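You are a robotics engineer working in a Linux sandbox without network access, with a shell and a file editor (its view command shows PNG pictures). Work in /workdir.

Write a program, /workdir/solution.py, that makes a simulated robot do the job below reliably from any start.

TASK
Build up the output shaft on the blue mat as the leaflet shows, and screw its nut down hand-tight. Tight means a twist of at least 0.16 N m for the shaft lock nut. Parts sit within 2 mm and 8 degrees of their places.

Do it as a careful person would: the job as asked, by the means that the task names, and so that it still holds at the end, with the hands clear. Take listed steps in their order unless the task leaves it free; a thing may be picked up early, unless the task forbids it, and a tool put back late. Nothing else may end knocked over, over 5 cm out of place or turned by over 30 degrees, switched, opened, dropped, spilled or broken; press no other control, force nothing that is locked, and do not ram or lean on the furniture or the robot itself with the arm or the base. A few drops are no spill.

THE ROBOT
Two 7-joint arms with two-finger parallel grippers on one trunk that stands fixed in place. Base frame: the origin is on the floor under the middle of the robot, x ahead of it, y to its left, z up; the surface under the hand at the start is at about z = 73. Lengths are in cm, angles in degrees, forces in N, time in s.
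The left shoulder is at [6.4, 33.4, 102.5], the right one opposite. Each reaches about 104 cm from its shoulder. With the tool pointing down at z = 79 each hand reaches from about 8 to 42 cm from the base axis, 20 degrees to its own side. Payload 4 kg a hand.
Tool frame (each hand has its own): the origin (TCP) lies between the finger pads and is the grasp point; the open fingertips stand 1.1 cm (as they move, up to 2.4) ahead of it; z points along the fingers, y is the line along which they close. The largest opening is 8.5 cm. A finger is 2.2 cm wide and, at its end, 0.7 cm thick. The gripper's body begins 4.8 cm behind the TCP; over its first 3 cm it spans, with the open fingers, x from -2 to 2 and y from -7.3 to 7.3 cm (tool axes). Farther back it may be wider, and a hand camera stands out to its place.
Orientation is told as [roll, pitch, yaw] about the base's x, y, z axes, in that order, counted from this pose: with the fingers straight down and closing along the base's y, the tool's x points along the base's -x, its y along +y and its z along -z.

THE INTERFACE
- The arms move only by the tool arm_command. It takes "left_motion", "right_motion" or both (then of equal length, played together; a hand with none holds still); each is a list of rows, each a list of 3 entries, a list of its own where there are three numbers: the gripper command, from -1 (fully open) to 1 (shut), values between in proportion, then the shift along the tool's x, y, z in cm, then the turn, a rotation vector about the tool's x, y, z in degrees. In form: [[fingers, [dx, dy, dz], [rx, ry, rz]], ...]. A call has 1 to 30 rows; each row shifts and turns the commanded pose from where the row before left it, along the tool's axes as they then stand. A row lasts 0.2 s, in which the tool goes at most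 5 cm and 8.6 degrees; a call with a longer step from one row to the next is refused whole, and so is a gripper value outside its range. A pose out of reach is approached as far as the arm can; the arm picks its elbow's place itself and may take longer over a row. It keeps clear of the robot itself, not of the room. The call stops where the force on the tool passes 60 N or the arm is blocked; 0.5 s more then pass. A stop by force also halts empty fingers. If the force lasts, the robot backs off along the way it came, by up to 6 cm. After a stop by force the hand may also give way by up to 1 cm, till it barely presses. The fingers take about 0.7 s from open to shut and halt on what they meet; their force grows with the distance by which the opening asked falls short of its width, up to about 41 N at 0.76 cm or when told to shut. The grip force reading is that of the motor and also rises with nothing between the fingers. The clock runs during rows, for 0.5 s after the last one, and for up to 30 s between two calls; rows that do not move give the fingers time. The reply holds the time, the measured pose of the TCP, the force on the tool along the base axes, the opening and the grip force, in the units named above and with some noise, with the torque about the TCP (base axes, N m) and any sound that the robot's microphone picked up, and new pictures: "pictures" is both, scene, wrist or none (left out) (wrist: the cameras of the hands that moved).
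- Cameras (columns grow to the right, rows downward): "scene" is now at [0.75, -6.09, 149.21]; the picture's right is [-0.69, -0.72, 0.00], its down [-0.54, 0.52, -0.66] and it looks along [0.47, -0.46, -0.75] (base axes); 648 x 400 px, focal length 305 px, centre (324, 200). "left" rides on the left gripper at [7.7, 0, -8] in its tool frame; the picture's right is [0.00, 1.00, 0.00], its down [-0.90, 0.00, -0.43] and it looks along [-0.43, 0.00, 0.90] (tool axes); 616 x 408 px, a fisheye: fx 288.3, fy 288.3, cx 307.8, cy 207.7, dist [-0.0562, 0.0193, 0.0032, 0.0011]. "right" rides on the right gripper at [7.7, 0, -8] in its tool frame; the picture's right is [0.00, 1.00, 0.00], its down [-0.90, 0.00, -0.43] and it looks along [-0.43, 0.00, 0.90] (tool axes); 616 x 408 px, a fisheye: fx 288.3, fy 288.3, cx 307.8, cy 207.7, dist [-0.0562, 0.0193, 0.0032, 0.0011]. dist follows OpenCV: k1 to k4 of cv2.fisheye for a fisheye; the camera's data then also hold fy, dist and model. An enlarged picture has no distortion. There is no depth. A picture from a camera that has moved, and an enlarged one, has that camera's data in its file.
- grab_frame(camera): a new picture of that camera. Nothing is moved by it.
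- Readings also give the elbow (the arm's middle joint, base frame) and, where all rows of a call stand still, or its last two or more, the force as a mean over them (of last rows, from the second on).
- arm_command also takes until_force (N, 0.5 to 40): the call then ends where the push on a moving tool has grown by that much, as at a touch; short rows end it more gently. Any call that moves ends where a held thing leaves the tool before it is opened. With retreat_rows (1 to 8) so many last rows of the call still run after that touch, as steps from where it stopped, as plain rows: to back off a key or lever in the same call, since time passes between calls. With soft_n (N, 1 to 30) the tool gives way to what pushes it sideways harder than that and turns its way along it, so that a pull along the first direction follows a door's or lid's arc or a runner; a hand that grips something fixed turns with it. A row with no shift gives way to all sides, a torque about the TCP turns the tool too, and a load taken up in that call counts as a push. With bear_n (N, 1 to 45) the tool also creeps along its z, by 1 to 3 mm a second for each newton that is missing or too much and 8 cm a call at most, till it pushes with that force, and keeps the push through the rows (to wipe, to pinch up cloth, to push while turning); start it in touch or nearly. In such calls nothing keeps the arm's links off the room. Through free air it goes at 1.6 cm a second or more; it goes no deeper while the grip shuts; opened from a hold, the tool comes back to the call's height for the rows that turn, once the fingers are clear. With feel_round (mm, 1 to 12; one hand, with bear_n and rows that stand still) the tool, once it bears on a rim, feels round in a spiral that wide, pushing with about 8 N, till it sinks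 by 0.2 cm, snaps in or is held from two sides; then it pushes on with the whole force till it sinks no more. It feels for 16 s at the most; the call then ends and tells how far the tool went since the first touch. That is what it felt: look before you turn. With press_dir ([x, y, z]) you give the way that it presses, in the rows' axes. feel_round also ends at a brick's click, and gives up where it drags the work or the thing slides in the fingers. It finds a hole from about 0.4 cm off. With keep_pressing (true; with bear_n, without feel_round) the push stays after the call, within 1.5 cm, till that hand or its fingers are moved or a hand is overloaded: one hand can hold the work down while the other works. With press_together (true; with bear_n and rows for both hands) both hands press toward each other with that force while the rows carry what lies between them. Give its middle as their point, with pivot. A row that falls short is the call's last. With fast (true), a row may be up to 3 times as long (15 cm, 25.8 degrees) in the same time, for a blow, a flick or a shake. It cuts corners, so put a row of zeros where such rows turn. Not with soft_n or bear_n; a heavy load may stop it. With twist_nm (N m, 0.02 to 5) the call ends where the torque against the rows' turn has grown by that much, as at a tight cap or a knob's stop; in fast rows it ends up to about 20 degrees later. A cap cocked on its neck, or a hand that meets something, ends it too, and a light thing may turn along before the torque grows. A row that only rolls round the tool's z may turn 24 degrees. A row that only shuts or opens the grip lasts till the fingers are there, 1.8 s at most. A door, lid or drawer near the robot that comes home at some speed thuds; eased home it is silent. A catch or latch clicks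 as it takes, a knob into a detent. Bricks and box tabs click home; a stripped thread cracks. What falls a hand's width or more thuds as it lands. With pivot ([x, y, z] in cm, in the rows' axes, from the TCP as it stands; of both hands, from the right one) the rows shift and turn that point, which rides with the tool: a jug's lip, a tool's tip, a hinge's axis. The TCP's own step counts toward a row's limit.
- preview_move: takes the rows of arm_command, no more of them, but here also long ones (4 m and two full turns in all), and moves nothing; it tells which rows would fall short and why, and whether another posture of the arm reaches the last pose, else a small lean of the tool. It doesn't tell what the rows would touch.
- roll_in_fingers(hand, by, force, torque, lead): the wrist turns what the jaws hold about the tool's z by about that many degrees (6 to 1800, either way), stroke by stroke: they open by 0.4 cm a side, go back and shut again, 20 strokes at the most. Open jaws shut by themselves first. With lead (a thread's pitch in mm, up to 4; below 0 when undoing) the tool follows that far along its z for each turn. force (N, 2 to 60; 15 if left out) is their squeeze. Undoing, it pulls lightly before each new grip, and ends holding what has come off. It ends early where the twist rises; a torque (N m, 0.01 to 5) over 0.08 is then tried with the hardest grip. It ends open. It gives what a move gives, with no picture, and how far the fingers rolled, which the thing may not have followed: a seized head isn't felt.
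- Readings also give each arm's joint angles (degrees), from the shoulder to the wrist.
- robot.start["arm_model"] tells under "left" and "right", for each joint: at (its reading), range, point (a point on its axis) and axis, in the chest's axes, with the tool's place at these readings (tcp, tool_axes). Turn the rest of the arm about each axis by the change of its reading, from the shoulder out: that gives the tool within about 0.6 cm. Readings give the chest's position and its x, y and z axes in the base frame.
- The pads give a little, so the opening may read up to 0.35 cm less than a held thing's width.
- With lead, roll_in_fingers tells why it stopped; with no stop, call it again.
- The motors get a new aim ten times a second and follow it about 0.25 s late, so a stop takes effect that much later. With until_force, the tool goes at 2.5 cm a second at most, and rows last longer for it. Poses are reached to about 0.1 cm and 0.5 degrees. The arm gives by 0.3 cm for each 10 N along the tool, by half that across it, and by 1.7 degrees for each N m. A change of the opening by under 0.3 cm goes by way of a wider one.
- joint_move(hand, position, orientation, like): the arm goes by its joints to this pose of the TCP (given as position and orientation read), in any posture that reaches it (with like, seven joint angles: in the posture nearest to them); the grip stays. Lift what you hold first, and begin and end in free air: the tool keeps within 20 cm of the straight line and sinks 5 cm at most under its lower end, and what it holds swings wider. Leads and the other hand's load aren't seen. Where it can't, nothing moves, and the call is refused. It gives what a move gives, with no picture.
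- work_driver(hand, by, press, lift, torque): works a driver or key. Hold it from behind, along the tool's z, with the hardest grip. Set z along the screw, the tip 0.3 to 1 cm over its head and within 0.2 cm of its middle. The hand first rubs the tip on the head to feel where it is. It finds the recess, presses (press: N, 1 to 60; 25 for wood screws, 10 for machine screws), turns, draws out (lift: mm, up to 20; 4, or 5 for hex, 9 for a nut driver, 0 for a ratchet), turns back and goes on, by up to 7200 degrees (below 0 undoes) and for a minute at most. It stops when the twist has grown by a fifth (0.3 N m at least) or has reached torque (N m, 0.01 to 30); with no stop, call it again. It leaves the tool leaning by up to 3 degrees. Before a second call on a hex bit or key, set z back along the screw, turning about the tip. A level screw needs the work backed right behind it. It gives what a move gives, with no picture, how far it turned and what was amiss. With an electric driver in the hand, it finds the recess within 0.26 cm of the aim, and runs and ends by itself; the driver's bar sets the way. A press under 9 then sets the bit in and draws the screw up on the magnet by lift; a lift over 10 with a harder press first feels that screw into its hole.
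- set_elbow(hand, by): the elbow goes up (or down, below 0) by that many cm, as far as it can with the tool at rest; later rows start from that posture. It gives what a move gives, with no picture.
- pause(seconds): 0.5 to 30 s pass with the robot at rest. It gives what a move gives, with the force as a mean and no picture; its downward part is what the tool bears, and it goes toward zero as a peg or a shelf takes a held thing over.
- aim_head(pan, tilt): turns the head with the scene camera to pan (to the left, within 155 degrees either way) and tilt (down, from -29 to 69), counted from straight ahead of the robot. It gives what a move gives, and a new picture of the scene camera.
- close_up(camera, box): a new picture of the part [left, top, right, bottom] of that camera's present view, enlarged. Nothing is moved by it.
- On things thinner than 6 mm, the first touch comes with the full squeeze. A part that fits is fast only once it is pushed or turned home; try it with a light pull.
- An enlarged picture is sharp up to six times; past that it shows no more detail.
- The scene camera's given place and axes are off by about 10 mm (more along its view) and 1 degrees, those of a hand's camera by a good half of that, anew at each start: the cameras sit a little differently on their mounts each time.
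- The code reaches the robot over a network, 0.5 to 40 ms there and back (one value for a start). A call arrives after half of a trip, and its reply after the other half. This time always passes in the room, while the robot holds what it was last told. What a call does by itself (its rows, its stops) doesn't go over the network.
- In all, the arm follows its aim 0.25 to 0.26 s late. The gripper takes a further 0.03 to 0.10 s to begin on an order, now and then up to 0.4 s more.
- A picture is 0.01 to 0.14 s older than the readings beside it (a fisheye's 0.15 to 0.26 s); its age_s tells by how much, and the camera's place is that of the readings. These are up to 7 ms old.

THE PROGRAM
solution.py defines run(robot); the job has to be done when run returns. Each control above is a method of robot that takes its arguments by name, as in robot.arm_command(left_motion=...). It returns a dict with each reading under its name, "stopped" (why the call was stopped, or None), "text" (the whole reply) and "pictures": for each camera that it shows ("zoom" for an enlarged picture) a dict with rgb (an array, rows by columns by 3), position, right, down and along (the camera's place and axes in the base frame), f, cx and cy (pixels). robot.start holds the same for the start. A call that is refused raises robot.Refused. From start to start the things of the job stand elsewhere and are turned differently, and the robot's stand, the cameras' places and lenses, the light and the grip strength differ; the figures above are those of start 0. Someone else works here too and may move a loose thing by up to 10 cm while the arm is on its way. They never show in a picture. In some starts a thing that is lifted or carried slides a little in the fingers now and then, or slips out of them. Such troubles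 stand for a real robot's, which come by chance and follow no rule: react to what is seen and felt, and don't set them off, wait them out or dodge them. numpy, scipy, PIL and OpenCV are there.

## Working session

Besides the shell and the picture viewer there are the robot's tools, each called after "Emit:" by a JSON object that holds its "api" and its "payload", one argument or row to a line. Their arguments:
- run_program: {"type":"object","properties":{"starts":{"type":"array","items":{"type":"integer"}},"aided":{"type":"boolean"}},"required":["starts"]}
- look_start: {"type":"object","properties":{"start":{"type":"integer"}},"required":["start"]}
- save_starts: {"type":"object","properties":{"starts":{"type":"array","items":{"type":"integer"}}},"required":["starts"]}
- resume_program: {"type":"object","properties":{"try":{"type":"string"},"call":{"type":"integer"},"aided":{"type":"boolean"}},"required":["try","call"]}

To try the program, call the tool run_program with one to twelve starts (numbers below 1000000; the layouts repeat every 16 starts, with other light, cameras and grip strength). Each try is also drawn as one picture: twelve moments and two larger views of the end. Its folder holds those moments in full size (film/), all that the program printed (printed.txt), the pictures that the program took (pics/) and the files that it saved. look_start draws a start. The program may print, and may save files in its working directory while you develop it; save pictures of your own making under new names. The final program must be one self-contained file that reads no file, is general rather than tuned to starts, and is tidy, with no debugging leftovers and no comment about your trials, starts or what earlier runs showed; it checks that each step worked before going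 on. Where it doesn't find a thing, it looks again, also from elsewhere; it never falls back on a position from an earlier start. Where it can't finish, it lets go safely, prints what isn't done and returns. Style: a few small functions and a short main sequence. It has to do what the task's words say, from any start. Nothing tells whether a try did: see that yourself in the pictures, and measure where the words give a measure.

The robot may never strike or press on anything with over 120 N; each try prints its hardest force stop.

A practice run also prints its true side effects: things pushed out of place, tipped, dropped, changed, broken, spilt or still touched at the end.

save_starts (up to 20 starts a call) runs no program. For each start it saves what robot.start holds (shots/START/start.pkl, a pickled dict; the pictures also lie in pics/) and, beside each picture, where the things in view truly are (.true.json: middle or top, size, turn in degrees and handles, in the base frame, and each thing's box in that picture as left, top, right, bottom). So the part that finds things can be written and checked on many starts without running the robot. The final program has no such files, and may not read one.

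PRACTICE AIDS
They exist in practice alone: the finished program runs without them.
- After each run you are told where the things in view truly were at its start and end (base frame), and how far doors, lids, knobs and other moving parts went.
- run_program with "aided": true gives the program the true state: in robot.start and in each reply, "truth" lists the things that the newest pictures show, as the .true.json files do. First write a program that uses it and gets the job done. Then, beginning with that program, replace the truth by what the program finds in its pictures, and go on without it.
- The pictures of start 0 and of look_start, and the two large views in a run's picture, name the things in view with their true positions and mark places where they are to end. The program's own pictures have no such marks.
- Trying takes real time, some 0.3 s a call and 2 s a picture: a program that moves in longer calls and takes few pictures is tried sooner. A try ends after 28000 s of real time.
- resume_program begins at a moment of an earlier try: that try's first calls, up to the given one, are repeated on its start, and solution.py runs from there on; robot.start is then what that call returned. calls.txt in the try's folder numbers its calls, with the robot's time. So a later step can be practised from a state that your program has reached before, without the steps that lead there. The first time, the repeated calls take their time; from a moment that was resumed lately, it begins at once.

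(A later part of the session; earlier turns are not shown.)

```bash
cd /workdir; awk '/^PICK lock nut/{f=1} f' runs/023_start3/printed.txt | cut -c1-300 | head -90
```

```text
PICK lock nut [ 62.86 -47.66  72.98] right 285.10377713511775 [  1.  31.   0.  69.  30.  74. -83.] clear 2.5
   #472 845.1 jointr  p [62.69, -46.97, 105.91] F [0.9, -0.1, 0.0] T [0.02, 0.04, -0.04] gap 5.51 q [1, 31, -1, 69, 31, 74, -83]  
   #473 846.8 arm_cr  p [62.59, -47.16, 79.68] F [0.2, -0.2, 0.1] T [-0.01, 0.0, -0.02] gap 4.24 q [5, 49, 6, 90, 39, 41, -106]  
   #474 847.6 jointr  p [62.65, -46.96, 79.73] F [1.2, 0.8, 0.2] T [0.01, -0.02, -0.03] gap 4.24 q [5, 49, 6, 90, 39, 41, -106]  
  HOVER [ 62.95 -47.65  72.98] shift [0.1  0.02 0.  ] [(-0.08, 'white-ma'), (1.96, 'lock nut')] []
   #476 848.7 arm_cr  p [62.68, -47.02, 78.72] F [-0.2, 0.4, -0.2] T [0.01, 0.01, 0.02] gap 4.24 q [5, 50, 7, 90, 40, 39, -106]  
   #477 850.4 arm_cr {'until_force': 6} p [62.81, -46.95, 75.92] F [0.4, -0.1, -1.3] T [-0.01, -0.01, -0.01] gap 4.24 q [6, 53, 8, 90, 41, 36, -108]  
   #478 851.2 jointr  p [62.78, -46.99, 75.8] F [-0.9, 0.4, -0.1] T [-0.02, -0.01, 0.01] gap 4.24 q [7, 53, 10, 90, 39, 35, -107]  
   #479 852.3 arm_cr  p [62.79, -46.98, 75.75] F [-1.0, -0.6, -0.1] T [0.05, 0.01, -0.02] gap 2.99 q [7, 53, 10, 90, 39, 35, -107]  
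   #480 853.4 arm_cr  p [62.66, -47.07, 79.73] F [-0.2, -0.4, 0.3] T [0.0, 0.02, 0.0] gap 2.99 q [6, 49, 9, 90, 37, 39, -103]  
   #481 854.2 jointr  p [62.77, -46.99, 79.72] F [0.1, -0.6, -0.6] T [0.01, 0.0, -0.02] gap 2.99 q [7, 49, 10, 90, 36, 38, -102]  
  INSPECT [ 62.94 -47.64  76.95] shift [0.   0.02 0.  ] phase 18.0 gain 1.33 dz 0.01 mid z 77.60 []
   #483 858.4 arm_cr  p [62.79, -46.93, 105.92] F [-0.6, 0.4, -0.9] T [0.01, 0.01, 0.0] gap 2.99 q [4, 31, 6, 70, 27, 72, -80]  
   #484 865.1 jointr  p [47.2, -50.16, 105.93] F [-0.4, 0.9, -0.4] T [0.0, -0.02, 0.01] gap 2.99 q [62, 25, 108, 113, -37, 49, 24]  
   #485 866.0 arm_cr  p [47.2, -50.47, 100.34] F [0.2, -0.7, -1.0] T [0.04, -0.01, -0.02] gap 2.99 q [55, 24, 96, 120, -42, 37, 28]  
   #486 866.8 jointr  p [47.15, -50.17, 99.5] F [0.6, 0.7, 0.3] T [-0.01, -0.02, -0.02] gap 2.99 q [55, 23, 94, 121, -41, 35, 27]  
  INSPECT [ 47.68 -50.54  96.73] shift [0.   0.03 0.  ] phase -4.4 gain 1.30 dz 0.01 mid z 97.38 []
   #488 867.8 jointr  p [47.19, -50.27, 98.83] F [-0.7, 0.1, -0.9] T [0.0, 0.02, -0.02] gap 2.99 q [53, 22, 91, 122, -40, 33, 26]  
   #489 869.9 arm_cr {'until_force': 4} p [47.14, -50.13, 97.86] F [0.6, -0.2, 0.9] T [-0.01, -0.01, 0.02] gap 2.99 q [51, 22, 88, 123, -41, 30, 27] stopped in row 8 (right hand): the force on the tool changed by as much as was asked; the commanded pose now l 
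  LOWERED [-0.02  0.09 22.11]
   #490 873.4 arm_cr {'twist_nm': 0.3} p [48.36, -50.27, 97.78] F [0.6, 2.5, -0.7] T [-0.04, -0.06, 0.01] gap 2.99 q [21, 67, 96, 69, -40, 108, -95]  
   #491 874.5 arm_cr  p [48.27, -50.36, 97.81] F [0.1, -0.1, 0.3] T [-0.01, 0.01, 0.02] gap 4.41 q [21, 67, 96, 69, -40, 108, -95]  
   #492 878.0 arm_cr  p [47.23, -50.24, 97.86] F [0.5, 0.6, -0.1] T [0.01, 0.0, 0.02] gap 4.41 q [45, 14, 75, 123, -21, 25, 7]  
   #493 879.3 arm_cr  p [47.25, -50.21, 97.88] F [1.2, 0.8, 0.7] T [0.04, -0.04, -0.03] gap 2.99 q [45, 14, 75, 123, -21, 25, 7]  
   #494 882.9 arm_cr {'twist_nm': 0.3} p [48.25, -50.31, 97.82] F [-1.0, 2.4, 1.5] T [0.02, -0.04, -0.04] gap 2.99 q [21, 65, 92, 69, -37, 106, -98]  
   #495 884.0 arm_cr  p [48.27, -50.46, 97.67] F [0.1, 0.6, 0.0] T [-0.04, 0.02, -0.02] gap 4.43 q [21, 65, 92, 69, -37, 106, -97]  
   #496 887.7 arm_cr  p [47.15, -50.37, 97.76] F [-0.6, -0.1, -0.3] T [-0.03, 0.01, 0.02] gap 4.43 q [45, 14, 74, 123, -22, 24, 8]  
   #497 889.0 arm_cr  p [47.23, -50.25, 97.85] F [2.3, 2.5, 0.9] T [0.02, 0.0, -0.02] gap 3.02 q [45, 14, 75, 123, -22, 24, 8]  
   #498 892.6 arm_cr {'twist_nm': 0.3} p [48.26, -50.33, 97.79] F [-2.3, 3.5, 1.1] T [-0.04, -0.02, -0.04] gap 3.02 q [21, 66, 93, 69, -38, 107, -97]  
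   #499 894.1 arm_cr  p [48.26, -50.33, 97.8] F [0.3, -0.8, -0.3] T [0.0, 0.01, -0.05] gap 4.41 q [21, 66, 93, 69, -38, 107, -97]  
   #500 897.6 arm_cr  p [47.13, -50.36, 97.75] F [-0.2, -0.5, 0.8] T [0.0, -0.03, -0.01] gap 4.41 q [46, 14, 76, 124, -23, 24, 9]  
   #501 898.7 arm_cr  p [47.17, -50.19, 97.79] F [1.4, 2.1, 1.3] T [0.04, -0.04, -0.03] gap 2.98 q [46, 14, 76, 124, -23, 24, 9]  
   #502 902.3 arm_cr {'twist_nm': 0.3} p [48.29, -50.3, 97.74] F [-0.4, 4.2, 2.5] T [-0.02, 0.02, 0.01] gap 2.98 q [21, 66, 92, 69, -38, 107, -97]  
   #503 903.8 arm_cr  p [48.29, -50.3, 97.74] F [0.2, -0.7, 0.8] T [0.0, 0.03, 0.02] gap 4.39 q [21, 65, 92, 69, -38, 106, -97]  
   #504 907.3 arm_cr  p [47.16, -50.36, 97.74] F [-0.4, -0.7, -0.9] T [-0.04, 0.05, -0.03] gap 4.39 q [45, 14, 75, 123, -23, 24, 9]  
   #505 908.6 arm_cr  p [47.23, -50.24, 97.76] F [1.4, 3.5, 0.3] T [0.07, -0.06, 0.01] gap 3.01 q [45, 14, 74, 123, -23, 24, 9]  
   #506 912.1 arm_cr {'twist_nm': 0.3} p [48.27, -50.32, 97.72] F [-2.8, 3.9, 3.0] T [-0.04, 0.0, 0.04] gap 3.01 q [21, 66, 92, 69, -38, 107, -97]  
   #507 913.7 arm_cr  p [48.27, -50.31, 97.72] F [-0.9, -0.2, 1.0] T [0.01, 0.03, 0.02] gap 4.4 q [21, 65, 92, 69, -37, 106, -97]  
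   #508 917.2 arm_cr  p [47.19, -50.37, 97.63] F [-0.7, -0.7, -1.3] T [-0.02, 0.0, 0.05] gap 4.4 q [45, 14, 74, 123, -22, 24, 9]  
   #509 918.3 arm_cr  p [47.24, -50.2, 97.75] F [1.4, 2.8, 3.4] T [0.05, 0.01, -0.02] gap 3.01 q [45, 14, 75, 123, -22, 24, 9]  
   #510 921.8 arm_cr {'twist_nm': 0.3} p [48.25, -50.33, 97.71] F [-3.1, 4.2, 3.3] T [0.01, 0.04, -0.02] gap 3.01 q [21, 65, 92, 69, -37, 106, -98]  
   #511 923.4 arm_cr  p [48.25, -50.32, 97.71] F [0.0, -0.7, -0.4] T [0.02, 0.0, -0.02] gap 4.4 q [21, 65, 92, 69, -37, 106, -98]  
   #512 926.9 arm_cr  p [47.24, -50.39, 97.56] F [0.9, 0.6, -0.4] T [0.03, 0.01, 0.01] gap 4.4 q [44, 14, 73, 123, -22, 24, 8]  
   #513 928.0 arm_cr  p [47.32, -50.28, 97.58] F [1.9, 2.8, 0.2] T [0.0, -0.01, 0.01] gap 3.0 q [44, 14, 73, 123, -22, 24, 8]  
   #514 931.5 arm_cr {'twist_nm': 0.3} p [48.17, -50.38, 97.55] F [-2.1, 4.5, 4.1] T [-0.02, 0.0, -0.01] gap 3.0 q [21, 66, 93, 69, -38, 106, -97]  
   #515 933.0 arm_cr  p [48.17, -50.37, 97.55] F [0.7, 0.3, 0.0] T [0.01, 0.02, -0.03] gap 4.4 q [21, 66, 93, 70, -38, 106, -97]  
   #516 936.8 arm_cr  p [47.13, -50.4, 97.5] F [-0.7, -0.5, 0.6] T [0.07, -0.04, 0.02] gap 4.4 q [44, 15, 74, 123, -24, 24, 10]  
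   #517 937.9 arm_cr  p [47.23, -50.22, 97.55] F [1.7, 2.0, 0.2] T [0.01, -0.02, 0.04] gap 3.0 q [44, 14, 74, 123, -24, 24, 10]  
   #518 941.4 arm_cr {'twist_nm': 0.3} p [48.27, -50.31, 97.5] F [-1.5, 4.2, 1.5] T [-0.08, -0.02, 0.05] gap 3.0 q [21, 66, 93, 69, -38, 107, -97]  
   #519 943.0 arm_cr  p [48.28, -50.3, 97.5] F [-0.6, -0.9, -0.5] T [0.03, 0.01, -0.01] gap 4.41 q [21, 66, 93, 69, -38, 107, -97]  
   #520 946.5 arm_cr  p [47.19, -50.41, 97.52] F [-0.5, 0.4, 0.1] T [0.05, -0.02, -0.01] gap 4.41 q [44, 14, 74, 123, -24, 24, 10]  
   #521 947.6 arm_cr  p [47.26, -50.25, 97.56] F [1.3, 1.7, 0.7] T [0.03, -0.01, 0.05] gap 3.01 q [44, 14, 74, 123, -24, 24, 10]  
   #522 951.1 arm_cr {'twist_nm': 0.3} p [48.24, -50.35, 97.49] F [-3.1, 4.4, 5.2] T [-0.12, 0.05, -0.04] gap 3.01 q [21, 66, 92, 69, -38, 106, -97]  
   #523 952.6 arm_cr  p [48.23, -50.34, 97.49] F [0.6, 0.6, 0.0] T [-0.04, 0.0, 0.01] gap 4.4 q [21, 66, 92, 70, -38, 106, -97]  
   #524 956.1 arm_cr  p [47.18, -50.49, 97.37] F [0.2, -0.6, -0.5] T [0.04, 0.01, 0.01] gap 4.4 q [43, 15, 73, 123, -23, 24, 9]  
   #525 957.5 arm_cr  p [47.3, -50.29, 97.44] F [1.8, 3.9, 0.3] T [0.12, -0.08, 0.0] gap 3.02 q [43, 14, 72, 123, -23, 24, 9]  
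   #526 961.0 arm_cr {'twist_nm': 0.3} p [48.16, -50.37, 97.4] F [-1.9, 4.1, 0.7] T [0.1, 0.13, 0.0] gap 3.02 q [21, 66, 92, 70, -38, 106, -97]  
   #527 962.5 arm_cr  p [48.15, -50.37, 97.4] F [-0.1, 0.8, -0.8] T [-0.05, 0.03, 0.03] gap 4.4 q [21, 66, 92, 70, -38, 106, -97]  
   #528 966.0 arm_cr  p [47.19, -50.45, 97.33] F [-0.3, 0.3, -0.4] T [0.01, 0.01, 0.0] gap 4.4 q [43, 14, 73, 123, -23, 24, 9]  
   #529 967.3 arm_cr  p [47.3, -50.29, 97.38] F [1.6, 2.3, 0.2] T [0.07, -0.07, 0.02] gap 3.05 q [43, 14, 72, 124, -23, 24, 9]  
   #530 970.9 arm_cr {'twist_nm': 0.3} p [48.18, -50.35, 97.34] F [-2.1, 4.0, 1.9] T [-0.14, -0.1, 0.04] gap 3.05 q [21, 66, 93, 70, -38, 106, -97]  
   #531 972.4 arm_cr  p [48.18, -50.35, 97.34] F [-0.6, -0.3, 0.0] T [0.02, -0.01, 0.02] gap 4.4 q [21, 66, 93, 70, -38, 106, -97]  
   #532 975.9 arm_cr  p [47.1, -50.48, 97.3] F [-0.1, 1.0, 0.7] T [0.0, 0.0, 0.0] gap 4.4 q [44, 15, 74, 124, -24, 24, 10]  
   #533 977.2 arm_cr  p [47.29, -50.27, 97.33] F [1.4, 3.6, 0.8] T [0.02, -0.04, 0.02] gap 2.98 q [44, 15, 74, 124, -24, 24, 10]  
   #534 980.8 arm_cr {'twist_nm': 0.3} p [48.21, -50.35, 97.3] F [-1.3, 4.1, 0.9] T [0.0, -0.05, 0.05] gap 2.98 q [22, 66, 93, 70, -38, 106, -97]  
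   #535 982.3 arm_cr  p [48.21, -50.34, 97.3] F [-0.8, -0.4, -0.9] T [-0.01, 0.01, -0.01] gap 4.41 q [22, 66, 92, 70, -38, 106, -97]  
   #536 985.8 arm_cr  p [47.06, -50.44, 97.2] F [0.6, 0.5, -0.6] T [0.02, 0.02, 0.04] gap 4.41 q [43, 14, 73, 124, -24, 23, 10]  
   #537 987.1 arm_cr  p [47.21, -50.22, 97.28] F [2.0, 3.5, 0.8] T [0.05, -0.05, 0.02] gap 3.01 q [43, 14, 73, 124, -24, 23, 10]  
   #538 990.6 arm_cr {'twist_nm': 0.3} p [48.3, -50.31, 97.22] F [0.3, 5.3, 1.5] T [0.1, -0.13, -0.03] gap 3.01 q [22, 66, 93, 70, -38, 106, -96]  
   #539 992.2 arm_cr  p [48.3, -50.3, 97.22] F [0.3, -0.4, -0.3] T [-0.04, -0.03, 0.01] gap 4.38 q [22, 66, 93, 70, -38, 106, -96]  
   #540 995.7 arm_cr  p [47.17, -50.51, 97.2] F [-0.6, 0.3, 0.1] T [-0.02, -0.03, 0.0] gap 4.38 q [43, 15, 73, 124, -24, 24, 10]  
   #541 996.8 arm_cr  p [47.29, -50.28, 97.26] F [2.3, 3.4, 0.2] T [0.04, -0.01, -0.01] gap 2.97 q [43, 15, 73, 124, -24, 24, 11]  
   #542 1000.3 arm_cr {'twist_nm': 0.3} p [48.2, -50.36, 97.21] F [-2.9, 6.3, 2.5] T [0.16, 0.1, -0.06] gap 2.97 q [21, 66, 93, 70, -39, 106, -96]  
   #543 1001.9 arm_cr  p [48.2, -50.35, 97.21] F [-0.4, -0.1, 0.0] T [-0.02, 0.0, -0.01] gap 4.42 q [21, 66, 93, 70, -38, 106, -96]  
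   #544 1005.4 arm_cr  p [47.13, -50.58, 97.18] F [-0.1, -1.2, -0.5] T [0.0, 0.01, 0.01] gap 4.42 q [43, 15, 74, 124, -26, 24, 12]  
   #545 1006.7 arm_cr  p [47.28, -50.27, 97.24] F [3.0, 3.5, 0.8] T [0.1, -0.05, 0.03] gap 2.99 q [43, 15, 74, 124, -26, 24, 12]  
   #546 1010.2 arm_cr {'twist_nm': 0.3} p [48.21, -50.36, 97.19] F [-1.7, 5.2, 4.3] T [0.0, 0.04, 0.02] gap 2.99 q [21, 66, 93, 70, -38, 106, -97]  
   #547 1011.7 arm_cr  p [48.21, -50.36, 97.19] F [0.0, 0.2, 0.0] T [0.02, 0.01, 0.0] gap 4.39 q [21, 66, 93, 70, -38, 106, -97]  
   #548 1015.3 arm_cr  p [47.14, -50.56, 97.06] F [0.7, 0.4, 0.6] T [0.04, 0.02, 0.03] gap 4.39 q [42, 15, 72, 124, -25, 23, 12]  
   #549 1016.4 arm_cr  p [47.27, -50.27, 97.13] F [3.2, 4.1, 1.0] T [0.07, -0.04, 0.01] gap 3.01 q [42, 14, 72, 124, -25, 23, 12]  
   #550 1022.9 arm_cr {'twist_nm': 0.3} p [47.76, -50.05, 97.09] F [1.3, 2.4, -0.4] T [0.01, -0.06, 0.0] gap 3.01 q [46, 53, 92, 101, -33, 63, -46]  
   #551 1029.4 arm_cr {'twist_nm': 0.3} p [48.2, -50.35, 97.09] F [0.0, 4.2, 0.9] T [-0.01, -0.1, -0.01] gap 3.01 q [22, 66, 93, 70, -38, 106, -96]  
   #552 1030.9 arm_cr  p [48.2, -50.35, 97.09] F [0.6, -0.2, 0.1] T [-0.01, 0.01, 0.01] gap 4.41 q [22, 66, 93, 70, -38, 106, -96]  
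   #553 1034.5 arm_cr  p [46.98, -50.56, 97.16] F [-0.3, 0.2, -0.2] T [-0.02, 0.0, 0.0] gap 4.41 q [43, 14, 73, 124, -25, 23, 11]  
   #554 1035.8 arm_cr  p [47.19, -50.22, 97.23] F [4.2, 4.9, 0.7] T [0.15, -0.15, 0.05] gap 2.97 q [43, 14, 73, 124, -25, 23, 11]  
   #555 1042.3 arm_cr {'twist_nm': 0.3} p [47.78, -49.92, 97.21] F [4.6, 8.1, 2.5] T [0.11, -0.19, 0.01] gap 2.97 q [46, 52, 92, 102, -32, 62, -46]  
   #556 1048.8 arm_cr {'twist_nm': 0.3} p [48.29, -50.28, 97.2] F [6.3, 5.3, 0.3] T [0.0, -0.09, 0.01] gap 2.97 q [22, 66, 93, 70, -38, 105, -96]  
   #557 1050.3 arm_cr  p [48.29, -50.27, 97.2] F [0.6, 0.2, -0.7] T [0.0, 0.0, 0.04] gap 4.39 q [22, 66, 93, 70, -38, 105, -97]  
   #558 1053.8 arm_cr  p [46.91, -50.61, 97.27] F [-0.3, 0.0, 0.4] T [-0.03, 0.0, -0.01] gap 4.39 q [43, 14, 73, 124, -23, 24, 10]  
   #559 1055.2 arm_cr  p [47.13, -50.16, 97.34] F [2.0, 7.1, 3.0] T [0.11, -0.05, 0.02] gap 3.02 q [43, 14, 73, 124, -23, 24, 10]  
```

```bash
cd /workdir && awk '/^PICK red/{f=1} f' runs/023_start8/printed.txt | grep -v '^     ' | cut -c1-260 | head -40;  grep -E "INSPECT|^the " runs/023_start3/printed.txt | cut -c1-130 | head -40
```

```text
PICK red-marked gear [58.53  1.16 73.02] right 20 [ -3.  29. -64. 110.  99.  45. -99.] clear 1.4
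   #119 189.8 jointr  p [57.65, 0.86, 106.02] F [-0.2, 0.7, 0.7] T [0.0, 0.01, -0.02] gap 4.24 q [-1, 30, -61, 108, 99, 44, -99]  
   #120 191.6 arm_cr  p [57.56, 0.81, 79.13] F [-0.7, -0.1, -0.2] T [0.01, 0.0, 0.01] gap 7.21 q [11, 66, -46, 119, 146, 69, -135]  
   #121 192.3 jointr  p [57.66, 0.78, 79.14] F [-0.2, -0.6, 0.2] T [0.0, 0.01, -0.02] gap 7.21 q [10, 66, -46, 119, 146, 69, -135]  
  HOVER [58.62  1.22 73.02] shift [0.1  0.06 0.  ] [(1.01, 'brass sy'), (3.19, 'red-mark')] [('red-marked gear', [58.6, 1.2, 74.1], -156.0, 0)]
   #123 193.3 arm_cr  p [57.79, 0.92, 78.13] F [-0.2, -0.5, -0.2] T [0.01, -0.04, -0.01] gap 7.21 q [11, 68, -46, 118, 147, 70, -136]  
   #124 195.1 arm_cr {'until_force': 6} p [57.75, 0.9, 75.32] F [-0.1, 0.3, -0.5] T [0.02, 0.01, 0.01] gap 7.21 q [11, 72, -44, 117, 150, 71, -137]  
   #125 195.8 jointr  p [57.73, 0.9, 75.12] F [0.4, 0.2, 0.3] T [0.01, -0.01, -0.01] gap 7.21 q [11, 72, -45, 117, 150, 72, -136]  
   #126 197.1 arm_cr  p [57.75, 0.87, 75.12] F [-0.1, -0.7, 1.1] T [0.01, 0.03, -0.04] gap 5.97 q [11, 72, -45, 117, 150, 72, -136]  
   #127 198.3 arm_cr  p [57.69, 0.92, 79.06] F [0.3, 1.0, -3.3] T [-0.03, 0.03, -0.02] gap 5.97 q [10, 67, -48, 118, 146, 70, -134]  
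   #128 199.0 jointr  p [57.72, 0.93, 79.16] F [0.3, -0.2, -1.9] T [-0.04, -0.03, -0.03] gap 5.97 q [10, 67, -48, 118, 146, 70, -133]  
  INSPECT [58.58  1.26 77.06] shift [-0.02 -0.02  0.  ] phase 20.0 gain 0.84 dz 0.03 mid z 78.16 [('red-marked gear', [58.6, 1.2, 78.1], -156.0, 0)]
   #130 203.2 arm_cr  p [57.65, 0.89, 106.08] F [0.2, -0.5, -2.9] T [0.0, 0.02, 0.01] gap 5.97 q [-2, 31, -64, 108, 100, 47, -98]  
   #131 204.6 jointr  p [68.67, -2.28, 105.98] F [0.4, -0.2, -1.1] T [-0.02, 0.07, -0.02] gap 5.97 q [-1, 37, -53, 94, 96, 41, -88]  
   #132 206.3 arm_cr  p [68.71, -2.22, 99.7] F [0.0, -0.2, -2.4] T [0.04, 0.03, 0.0] gap 5.97 q [1, 42, -50, 99, 110, 41, -102]  
   #133 207.1 jointr  p [68.69, -2.32, 98.9] F [-0.5, 0.4, -1.6] T [0.0, 0.03, -0.02] gap 5.97 q [1, 42, -50, 100, 112, 42, -104]  
  INSPECT [69.57 -2.08 96.8 ] shift [ 0.   -0.02  0.  ] phase 15.0 gain 0.70 dz 0.06 mid z 97.90 [('red-marked gear', [69.6, -2.1, 97.9], -161.0, 0)]
   #135 207.9 jointr  p [68.72, -2.3, 98.16] F [0.7, -0.5, -1.6] T [0.01, 0.01, -0.02] gap 5.97 q [2, 43, -49, 100, 113, 42, -105]  
   #136 214.4 arm_cr {'until_force': 8} p [68.52, -2.27, 83.27] F [0.5, 1.7, -3.3] T [-0.02, 0.02, 0.0] gap 5.97 q [4, 62, -46, 105, 139, 54, -124]  
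   #137 215.2 arm_cr {'until_force': 8} p [68.52, -2.3, 82.86] F [1.7, 0.6, -1.9] T [0.0, -0.02, 0.01] gap 5.97 q [4, 62, -46, 105, 140, 54, -125]  
  LOWERED [-0.12 -0.05  7.74]
   #138 217.2 arm_cr {'until_force': 8} p [68.57, -2.29, 82.34] F [0.4, 0.3, 0.7] T [0.01, -0.01, -0.03] gap 5.97 q [4, 63, -46, 105, 142, 55, -126] stopped in row 7 (right hand): the force on the tool changed by as much as was asked; the commanded pose now l 
  LOWERED [-0.05 -0.04  7.23]
   #139 234.3 arm_cr {'bear_n': 10} p [68.7, -2.32, 82.31] F [-3.7, 4.7, 6.0] T [0.08, -0.03, 0.06] gap 5.97 q [3, 64, -47, 105, 141, 54, -124]  
   #140 235.7 arm_cr {'until_force': 8} p [68.65, -2.32, 82.31] F [-0.8, 0.4, 1.9] T [0.06, 0.02, 0.0] gap 5.97 q [2, 64, -47, 105, 142, 54, -124] stopped in row 4 (right hand): the force on the tool changed by as much as was asked; the commanded pose now l 
  LOWERED [ 0.01 -0.05  7.2 ]
   #141 252.8 arm_cr {'bear_n': 10} p [68.73, -2.28, 82.29] F [-4.5, -0.7, 8.3] T [0.02, -0.01, 0.08] gap 5.97 q [2, 65, -48, 105, 142, 56, -123]  
   #142 254.3 arm_cr {'until_force': 8} p [68.73, -2.32, 82.28] F [-2.1, 0.4, 1.4] T [0.01, -0.06, 0.03] gap 5.97 q [1, 65, -49, 105, 143, 55, -123] stopped in row 5 (right hand): the force on the tool changed by as much as was asked; the commanded pose now l 
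  LOWERED [ 0.11 -0.03  7.18]
   #143 271.4 arm_cr {'bear_n': 10} p [68.7, -2.28, 82.27] F [4.9, 5.3, 5.6] T [0.08, -0.1, 0.04] gap 5.92 q [2, 66, -50, 105, 142, 57, -123]  
   #144 272.9 arm_cr {'until_force': 8} p [68.71, -2.31, 82.26] F [0.6, 1.0, -0.5] T [0.03, -0.02, 0.07] gap 5.92 q [1, 66, -50, 106, 144, 57, -123] stopped in row 5 (right hand): the force on the tool changed by as much as was asked; the commanded pose now l 
  LOWERED [ 0.11 -0.03  7.17]
   #145 290.0 arm_cr {'bear_n': 10} p [68.76, -2.22, 82.25] F [-0.3, 0.0, 5.7] T [0.03, -0.05, 0.03] gap 5.92 q [0, 67, -51, 106, 146, 58, -122]  
   #146 291.4 arm_cr {'until_force': 8} p [68.75, -2.24, 82.27] F [0.5, -0.5, 1.0] T [0.0, -0.02, -0.03] gap 5.91 q [0, 67, -51, 106, 146, 57, -122] stopped in row 4 (right hand): the force on the tool changed by as much as was asked; the commanded pose now l 
  LOWERED [0.16 0.06 7.18]
the red-marked gear does not go down to its seat
   #147 292.5 arm_cr  p [68.65, -2.2, 82.15] F [-0.2, -0.4, -0.2] T [0.01, -0.04, 0.03] gap 7.25 q [0, 67, -51, 106, 145, 57, -122]  
   #148 294.9 arm_cr  p [68.75, -2.21, 105.74] F [-0.2, -0.1, -0.4] T [-0.02, -0.01, -0.03] gap 7.25 q [-5, 39, -58, 96, 102, 41, -90]  
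   #149 297.5 jointr  p [68.17, -2.03, 105.94] F [0.5, -0.3, -0.5] T [0.01, 0.03, 0.01] gap 7.25 q [29, 31, -17, 89, 78, 41, -95]  
   #150 299.7 arm_cr  p [68.29, -2.04, 100.78] F [-0.1, -0.2, 0.1] T [-0.01, -0.02, 0.0] gap 2.94 q [31, 34, -13, 93, 87, 38, -107]  
  INSPECT [ 62.11 -33.53  76.99] shift [-0.11  0.08  0.  ] phase 0.0 gain 0.87 dz -0.20 mid z 77.84 [('shaft bearing cone', [62.1,
  INSPECT [ 47.78 -50.56  96.72] shift [ 0.03 -0.05  0.  ] phase 25.0 gain 0.64 dz -0.20 mid z 97.57 [('shaft bearing cone', [47.8
  INSPECT [ 15.69 -64.    77.05] shift [-0.02 -0.08  0.  ] phase 0.0 gain 1.12 dz 0.02 mid z 77.45 []
  INSPECT [ 47.67 -50.52  96.83] shift [-0.08  0.03  0.  ] phase 5.0 gain 1.25 dz 0.06 mid z 97.23 []
  INSPECT [ 60.14 -19.72  76.96] shift [ 0.05 -0.14  0.  ] phase 10.0 gain 0.83 dz -0.14 mid z 78.06 [('needle cage', [60.1, -19.7
  INSPECT [ 47.64 -50.62  96.75] shift [ 0.02 -0.03  0.  ] phase -30.0 gain 0.77 dz -0.14 mid z 97.85 [('needle cage', [47.7, -50.
  INSPECT [ 57.29 -41.05  76.95] shift [-0.02  0.02  0.  ] phase -10.0 gain 0.97 dz -0.04 mid z 78.05 [('red-marked gear', [57.3, 
  INSPECT [ 47.64 -50.61  96.75] shift [ 0.03 -0.02  0.  ] phase -25.0 gain 0.77 dz 0.02 mid z 97.85 [('red-marked gear', [47.6, -
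  INSPECT [ 26.15 -55.64  76.91] shift [-0.03 -0.05  0.  ] phase -0.0 gain 1.33 dz -0.03 mid z 77.31 [('brass synchro ring', [26.2
  INSPECT [ 47.64 -50.61  96.83] shift [-0.08  0.02  0.  ] phase -25.0 gain 1.22 dz 0.00 mid z 97.23 [('brass synchro ring', [47.7
  INSPECT [ 52.36 -25.33  76.98] shift [ 0.  -0.1  0. ] phase -18.7 gain 1.35 dz -0.01 mid z 77.78 [('dark synchro hub', [52.4, -2
  INSPECT [ 47.65 -50.69  96.75] shift [-0.03 -0.06  0.  ] phase -14.9 gain 1.00 dz -0.01 mid z 97.55 [('dark synchro hub', [47.7,
  INSPECT [ 38.2  -57.55  76.88] shift [ 0.02 -0.03  0.  ] phase -30.0 gain 1.09 dz 0.02 mid z 77.68 [('grooved shift sleeve', [38
  INSPECT [ 47.64 -50.49  96.75] shift [-0.03  0.02  0.  ] phase -20.0 gain 1.08 dz -0.01 mid z 97.55 [('grooved shift sleeve', [4
  INSPECT [ 37.18 -70.77  76.97] shift [0.   0.03 0.  ] phase -20.0 gain 0.74 dz -0.08 mid z 78.07 [('needle cage', [37.3, -70.8, 
  INSPECT [ 47.71 -50.53  96.81] shift [-0.02  0.05  0.  ] phase 5.0 gain 0.69 dz -0.05 mid z 97.91 [('needle cage', [47.8, -50.5,
  INSPECT [ 75.2  -34.    76.89] shift [0.13 0.03 0.  ] phase -10.0 gain 1.21 dz 0.08 mid z 77.29 [('brass synchro ring', [75.2, -
  INSPECT [ 47.68 -50.67  96.77] shift [-0.02 -0.05  0.  ] phase 15.0 gain 1.18 dz 0.05 mid z 97.17 [('brass synchro ring', [47.7,
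  INSPECT [ 36.85 -43.99  76.9 ] shift [ 0.   -0.02  0.  ] phase -0.0 gain 0.90 dz -0.02 mid z 78.00 [('blue-marked gear', [36.9, 
  INSPECT [ 47.7  -50.59  96.79] shift [0.05 0.02 0.  ] phase 10.0 gain 0.76 dz 0.01 mid z 97.89 [('blue-marked gear', [47.7, -50.
the blue-marked gear does not go down to its seat
  INSPECT [ 37.09 -60.71  76.92] shift [ 0.   -0.02  0.  ] phase -30.0 gain 0.87 dz 0.04 mid z 78.02 [('blue-marked gear', [37.2, 
  INSPECT [ 47.69 -50.59  96.74] shift [0.   0.02 0.  ] phase -25.0 gain 0.76 dz 0.10 mid z 97.84 [('blue-marked gear', [47.8, -50
  INSPECT [ 68.4  -38.67  76.96] shift [-0.08  0.02  0.  ] phase 0.0 gain 0.80 dz 0.21 mid z 77.36 [('wide black distance ring', [
  INSPECT [ 47.71 -50.6   96.72] shift [0.06 0.02 0.  ] phase 0.0 gain 0.71 dz -0.07 mid z 97.12 [('wide black distance ring', [47
  INSPECT [ 32.06 -65.3   77.01] shift [-0.06 -0.02  0.  ] phase -6.2 gain 1.21 dz 0.00 mid z 77.71 [('green-marked gear', [32.1, 
  INSPECT [ 47.62 -50.57  96.75] shift [0.   0.02 0.  ] phase -14.1 gain 1.09 dz 0.00 mid z 97.45 [('green-marked gear', [47.7, -5
  INSPECT [ 40.38 -81.08  76.98] shift [ 0.   -0.06  0.  ] phase 0.0 gain 0.59 dz 0.26 mid z 77.53 [('bright distance collar', [40
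  INSPECT [ 47.73 -50.6   96.81] shift [0.03 0.03 0.  ] phase -25.0 gain 0.90 dz 0.09 mid z 97.36 [('bright distance collar', [47.
  INSPECT [ 45.73 -39.22  76.99] shift [0.02 0.02 0.  ] phase 18.1 gain 0.77 dz 0.02 mid z 77.69 [('yellow-marked gear', [45.7, -3
  INSPECT [ 47.71 -50.62  96.81] shift [-0.02 -0.03  0.  ] phase -15.0 gain 0.71 dz 0.06 mid z 97.51 [('yellow-marked gear', [47.7
  INSPECT [ 67.82 -26.61  76.95] shift [-0.08 -0.02  0.  ] phase 5.4 gain 1.15 dz 0.08 mid z 77.65 [('white-marked gear', [67.9, -
  INSPECT [ 47.77 -50.65  96.77] shift [ 0.05 -0.05  0.  ] phase -15.8 gain 0.77 dz 0.05 mid z 97.47 [('white-marked gear', [47.8,
  INSPECT [ 45.02 -64.25  76.94] shift [ 0.03 -0.02  0.  ] phase 20.0 gain 0.81 dz -0.02 mid z 77.79 [('shaft bearing cone', [45.1
  INSPECT [ 47.62 -50.6   96.8 ] shift [-0.05  0.    0.  ] phase 10.0 gain 0.68 dz -0.05 mid z 97.65 [('shaft bearing cone', [47.7
  INSPECT [ 22.94 -69.77  76.91] shift [-0.08 -0.06  0.  ] phase 10.0 gain 1.22 dz 0.05 mid z 77.31 [('bronze thrust ring', [23.0,
  INSPECT [ 47.64 -50.58  96.76] shift [-0.06  0.02  0.  ] phase 15.0 gain 1.16 dz 0.05 mid z 97.16 [('bronze thrust ring', [47.7,
  INSPECT [ 62.94 -47.64  76.95] shift [0.   0.02 0.  ] phase 18.0 gain 1.33 dz 0.01 mid z 77.60 []
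  INSPECT [ 47.68 -50.54  96.73] shift [0.   0.03 0.  ] phase -4.4 gain 1.30 dz 0.01 mid z 97.38 []
the right arm fell short of its aim (out of reach)
```

```bash
cd /workdir && awk '/#559 /{f=1} f' runs/023_start3/printed.txt | cut -c1-330 | head -42
```

```text
   #559 1055.2 arm_cr  p [47.13, -50.16, 97.34] F [2.0, 7.1, 3.0] T [0.11, -0.05, 0.02] gap 3.02 q [43, 14, 73, 124, -23, 24, 10]  
   #560 1061.7 arm_cr {'twist_nm': 0.3} p [47.77, -49.86, 97.3] F [5.9, 9.0, 1.7] T [0.04, -0.16, 0.09] gap 3.02 q [46, 52, 92, 102, -32, 62, -46]  
   #561 1069.8 arm_cr {'twist_nm': 0.3} p [48.32, -50.24, 97.25] F [9.2, 4.4, 1.9] T [0.1, -0.16, 0.28] gap 3.02 q [22, 66, 93, 71, -38, 105, -95]  
   #562 1071.3 arm_cr  p [48.33, -50.24, 97.26] F [-0.2, -0.2, -1.0] T [0.0, -0.01, -0.02] gap 4.41 q [22, 66, 93, 71, -38, 105, -95]  
   #563 1074.8 arm_cr  p [46.72, -50.54, 97.31] F [-0.7, -0.7, 0.6] T [0.05, 0.0, -0.01] gap 4.41 q [44, 14, 74, 124, -23, 23, 11]  
   #564 1076.2 arm_cr  p [47.01, -50.1, 97.4] F [4.0, 6.2, 1.3] T [0.16, -0.15, 0.09] gap 2.99 q [44, 14, 73, 124, -24, 24, 11]  
   #565 1077.3 arm_cr {'twist_nm': 0.3} p [47.04, -50.05, 97.4] F [0.2, 0.5, 0.8] T [-0.04, 0.01, 0.02] gap 3.03 q [47, 16, 77, 123, -25, 25, 8] stopped in row 3 (right hand): the torque grew by the amount asked; the commanded pose is now the measured one 
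  TWIST -0.00502939775252873 [-0.01  0.03  0.  ] [ 0.8  0.1 -0.3]
   #567 1080.1 arm_cr  p [47.04, -50.05, 97.4] F [0.3, 0.4, -0.6] T [0.01, 0.02, -0.02] gap 4.42 q [47, 16, 77, 123, -25, 25, 8]  
   #568 1082.5 arm_cr  p [46.99, -50.92, 96.99] F [0.5, -0.2, -0.9] T [-0.04, 0.03, -0.04] gap 4.42 q [-23, 16, 24, 114, -47, 50, 99]  
   #569 1083.6 arm_cr  p [46.99, -50.88, 96.97] F [-0.7, 2.1, 0.1] T [-0.01, 0.0, 0.17] gap 3.03 q [-23, 16, 24, 113, -47, 50, 99]  
   #570 1084.4 arm_cr {'twist_nm': 0.3} p [46.99, -50.88, 96.97] F [-1.1, 0.4, -0.3] T [-0.03, -0.06, 0.08] gap 2.99 q [-24, 16, 23, 113, -47, 50, 100] stopped in row 2 (right hand): the torque grew by the amount asked; the commanded pose is now the measured one 
  TWIST 0.11461324878328542 [-0.01 -0.02  0.11] [ 0.4 -0.5 -0.2]
   #572 1087.0 arm_cr  p [46.99, -50.87, 96.97] F [0.4, -0.2, 0.5] T [0.01, 0.05, 0.03] gap 4.46 q [-23, 16, 24, 114, -47, 50, 99]  
   #573 1089.2 arm_cr  p [47.46, -51.32, 96.94] F [0.0, -0.4, 0.5] T [-0.02, -0.03, -0.03] gap 4.46 q [-33, 34, 13, 82, -30, 86, 136]  
   #574 1090.3 arm_cr  p [47.63, -51.41, 96.92] F [2.9, -1.6, -0.5] T [0.01, -0.08, 0.2] gap 3.01 q [-33, 34, 12, 81, -30, 86, 136]  
   #575 1091.1 arm_cr {'twist_nm': 0.3} p [47.63, -51.36, 96.92] F [-0.4, 0.4, 1.4] T [-0.01, -0.09, 0.16] gap 3.01 q [-33, 35, 12, 81, -30, 86, 137] stopped in row 2 (right hand): the torque grew by the amount asked; the commanded pose is now the measured one 
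  TWIST 0.13522176859540963 [-0.01 -0.03  0.14] [-0.5  1.7  0.9]
   #577 1093.8 arm_cr  p [47.61, -51.41, 96.91] F [0.7, 0.6, -0.4] T [0.02, -0.02, 0.0] gap 4.44 q [-33, 34, 12, 82, -30, 86, 136]  
   #578 1095.9 arm_cr  p [48.22, -51.04, 96.99] F [0.3, 0.7, 1.5] T [-0.02, 0.01, 0.02] gap 4.44 q [-28, 47, -4, 57, -3, 105, 169]  
   #579 1097.2 arm_cr  p [48.29, -50.96, 97.03] F [1.2, 2.0, 1.4] T [0.06, -0.05, 0.09] gap 3.02 q [-28, 47, -4, 57, -3, 105, 169]  
   #580 1098.0 arm_cr {'twist_nm': 0.3} p [48.3, -50.96, 97.03] F [1.5, 0.8, 1.2] T [0.08, -0.05, 0.06] gap 3.02 q [-28, 47, -4, 57, -3, 105, 169] stopped in row 2 (right hand): the torque grew by the amount asked; the commanded pose is now the measured one 
  TWIST 0.0487454365110273 [-0.01 -0.01  0.05] [ 0.5 -0.5 -0.4]
   #582 1100.6 arm_cr  p [48.3, -50.96, 97.03] F [0.6, 0.2, 0.8] T [0.0, -0.02, -0.01] gap 4.45 q [-28, 47, -4, 57, -3, 105, 169]  
   #583 1102.6 arm_cr  p [48.31, -50.41, 96.81] F [0.8, 1.0, 0.5] T [0.02, 0.0, 0.01] gap 4.45 q [-39, 59, -69, 62, 51, 117, 175]  ['right hand out of reach, approached as far as the arm can: row 7 (row 7: joint 6, 7 at its end (1 is at the shoulder); short by 0.1 cm and 4.0 degrees)']
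   #584 1103.9 arm_cr  p [48.31, -50.44, 96.81] F [1.3, -1.6, -0.4] T [0.09, 0.01, 0.27] gap 3.3 q [-39, 59, -68, 62, 51, 117, 176]  
   #585 1104.8 arm_cr {'twist_nm': 0.3} p [48.22, -50.44, 96.8] F [-1.4, -0.3, -0.5] T [0.06, 0.02, 0.08] gap 3.3 q [-39, 59, -68, 62, 51, 117, 176] stopped in row 2 (right hand): the torque grew by the amount asked; the commanded pose is now the measured one 
  TWIST 0.05760776530877867 [0.03 0.08 0.06] [-2.2 -1.1 -0.1]
   #587 1107.4 arm_cr  p [48.29, -50.42, 96.81] F [0.5, 0.3, -0.1] T [-0.01, -0.02, 0.02] gap 4.41 q [-39, 59, -68, 62, 51, 117, 176]  
   #588 1108.1 arm_cr  p [48.26, -50.33, 96.75] F [-0.2, -0.3, -0.2] T [-0.02, 0.03, 0.0] gap 4.41 q [-40, 60, -70, 63, 52, 117, 175]  ['right hand out of reach, approached as far as the arm can: row 1 (row 1: joint 6, 7 at its end (1 is at the shoulder); short by 0.3 cm and 7.0 degrees)']
   #589 1109.2 arm_cr  p [48.25, -50.45, 96.74] F [2.4, -2.9, -0.3] T [0.06, -0.02, 0.21] gap 3.28 q [-40, 60, -70, 63, 52, 117, 176]  
   #590 1110.1 arm_cr {'twist_nm': 0.3} p [48.21, -50.46, 96.74] F [-1.7, -0.5, 1.3] T [0.06, 0.04, 0.19] gap 3.28 q [-40, 60, -70, 63, 52, 117, 176] stopped in row 2 (right hand): the torque grew by the amount asked; the commanded pose is now the measured one 
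  TWIST 0.19080165601527527 [-0.01  0.12  0.19] [-2.1 -0.4  1.1]
   #592 1112.7 arm_cr  p [48.23, -50.44, 96.73] F [-0.5, -0.5, -0.4] T [0.0, 0.02, 0.02] gap 4.44 q [-39, 60, -70, 63, 52, 117, 176]  
   #593 1113.4 arm_cr  p [48.16, -50.33, 96.72] F [0.4, -0.7, -0.1] T [0.0, 0.03, -0.03] gap 4.49 q [-39, 60, -70, 64, 52, 117, 176]  ['right hand out of reach, approached as far as the arm can: row 1 (row 1: joint 6, 7 at its end (1 is at the shoulder); short by 0.3 cm and 7.0 degrees)']
   #594 1114.5 arm_cr  p [48.19, -50.43, 96.74] F [0.7, -2.5, -0.2] T [-0.02, 0.01, 0.22] gap 3.24 q [-39, 60, -70, 64, 53, 117, 176]  
   #595 1115.4 arm_cr {'twist_nm': 0.3} p [48.1, -50.45, 96.74] F [-2.5, -0.9, 0.5] T [0.0, 0.03, 0.17] gap 3.24 q [-40, 59, -70, 64, 52, 117, 176] stopped in row 2 (right hand): the torque grew by the amount asked; the commanded pose is now the measured one 
  TWIST 0.21148199240651322 [-0.04  0.07  0.21] [-2.4 -0.5  0. ]
   #597 1118.0 arm_cr  p [48.18, -50.4, 96.74] F [-0.2, -0.8, -0.6] T [-0.01, 0.03, 0.02] gap 4.53 q [-39, 59, -70, 64, 52, 117, 176]  
   #598 1118.7 arm_cr  p [48.13, -50.29, 96.97] F [0.2, 0.0, -0.2] T [-0.02, 0.0, 0.0] gap 4.57 q [-39, 59, -70, 64, 52, 117, 176]  ['right hand out of reach, approached as far as the arm can: row 1 (row 1: joint 6, 7 at its end (1 is at the shoulder); short by 2.9 cm and 0.0 degrees)']
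the right arm fell short of its aim (out of reach)
   #599 1119.5 arm_cr  p [47.99, -50.31, 97.37] F [-0.2, 0.5, -1.0] T [-0.01, -0.01, 0.03] gap 4.53 q [-40, 58, -70, 64, 52, 117, 175]  ['right hand out of reach, approached as far as the arm can: row 1 (row 1: joint 6, 7 at its end (1 is at the shoulder); short by 2.6 cm and 0.0 degrees)']
```

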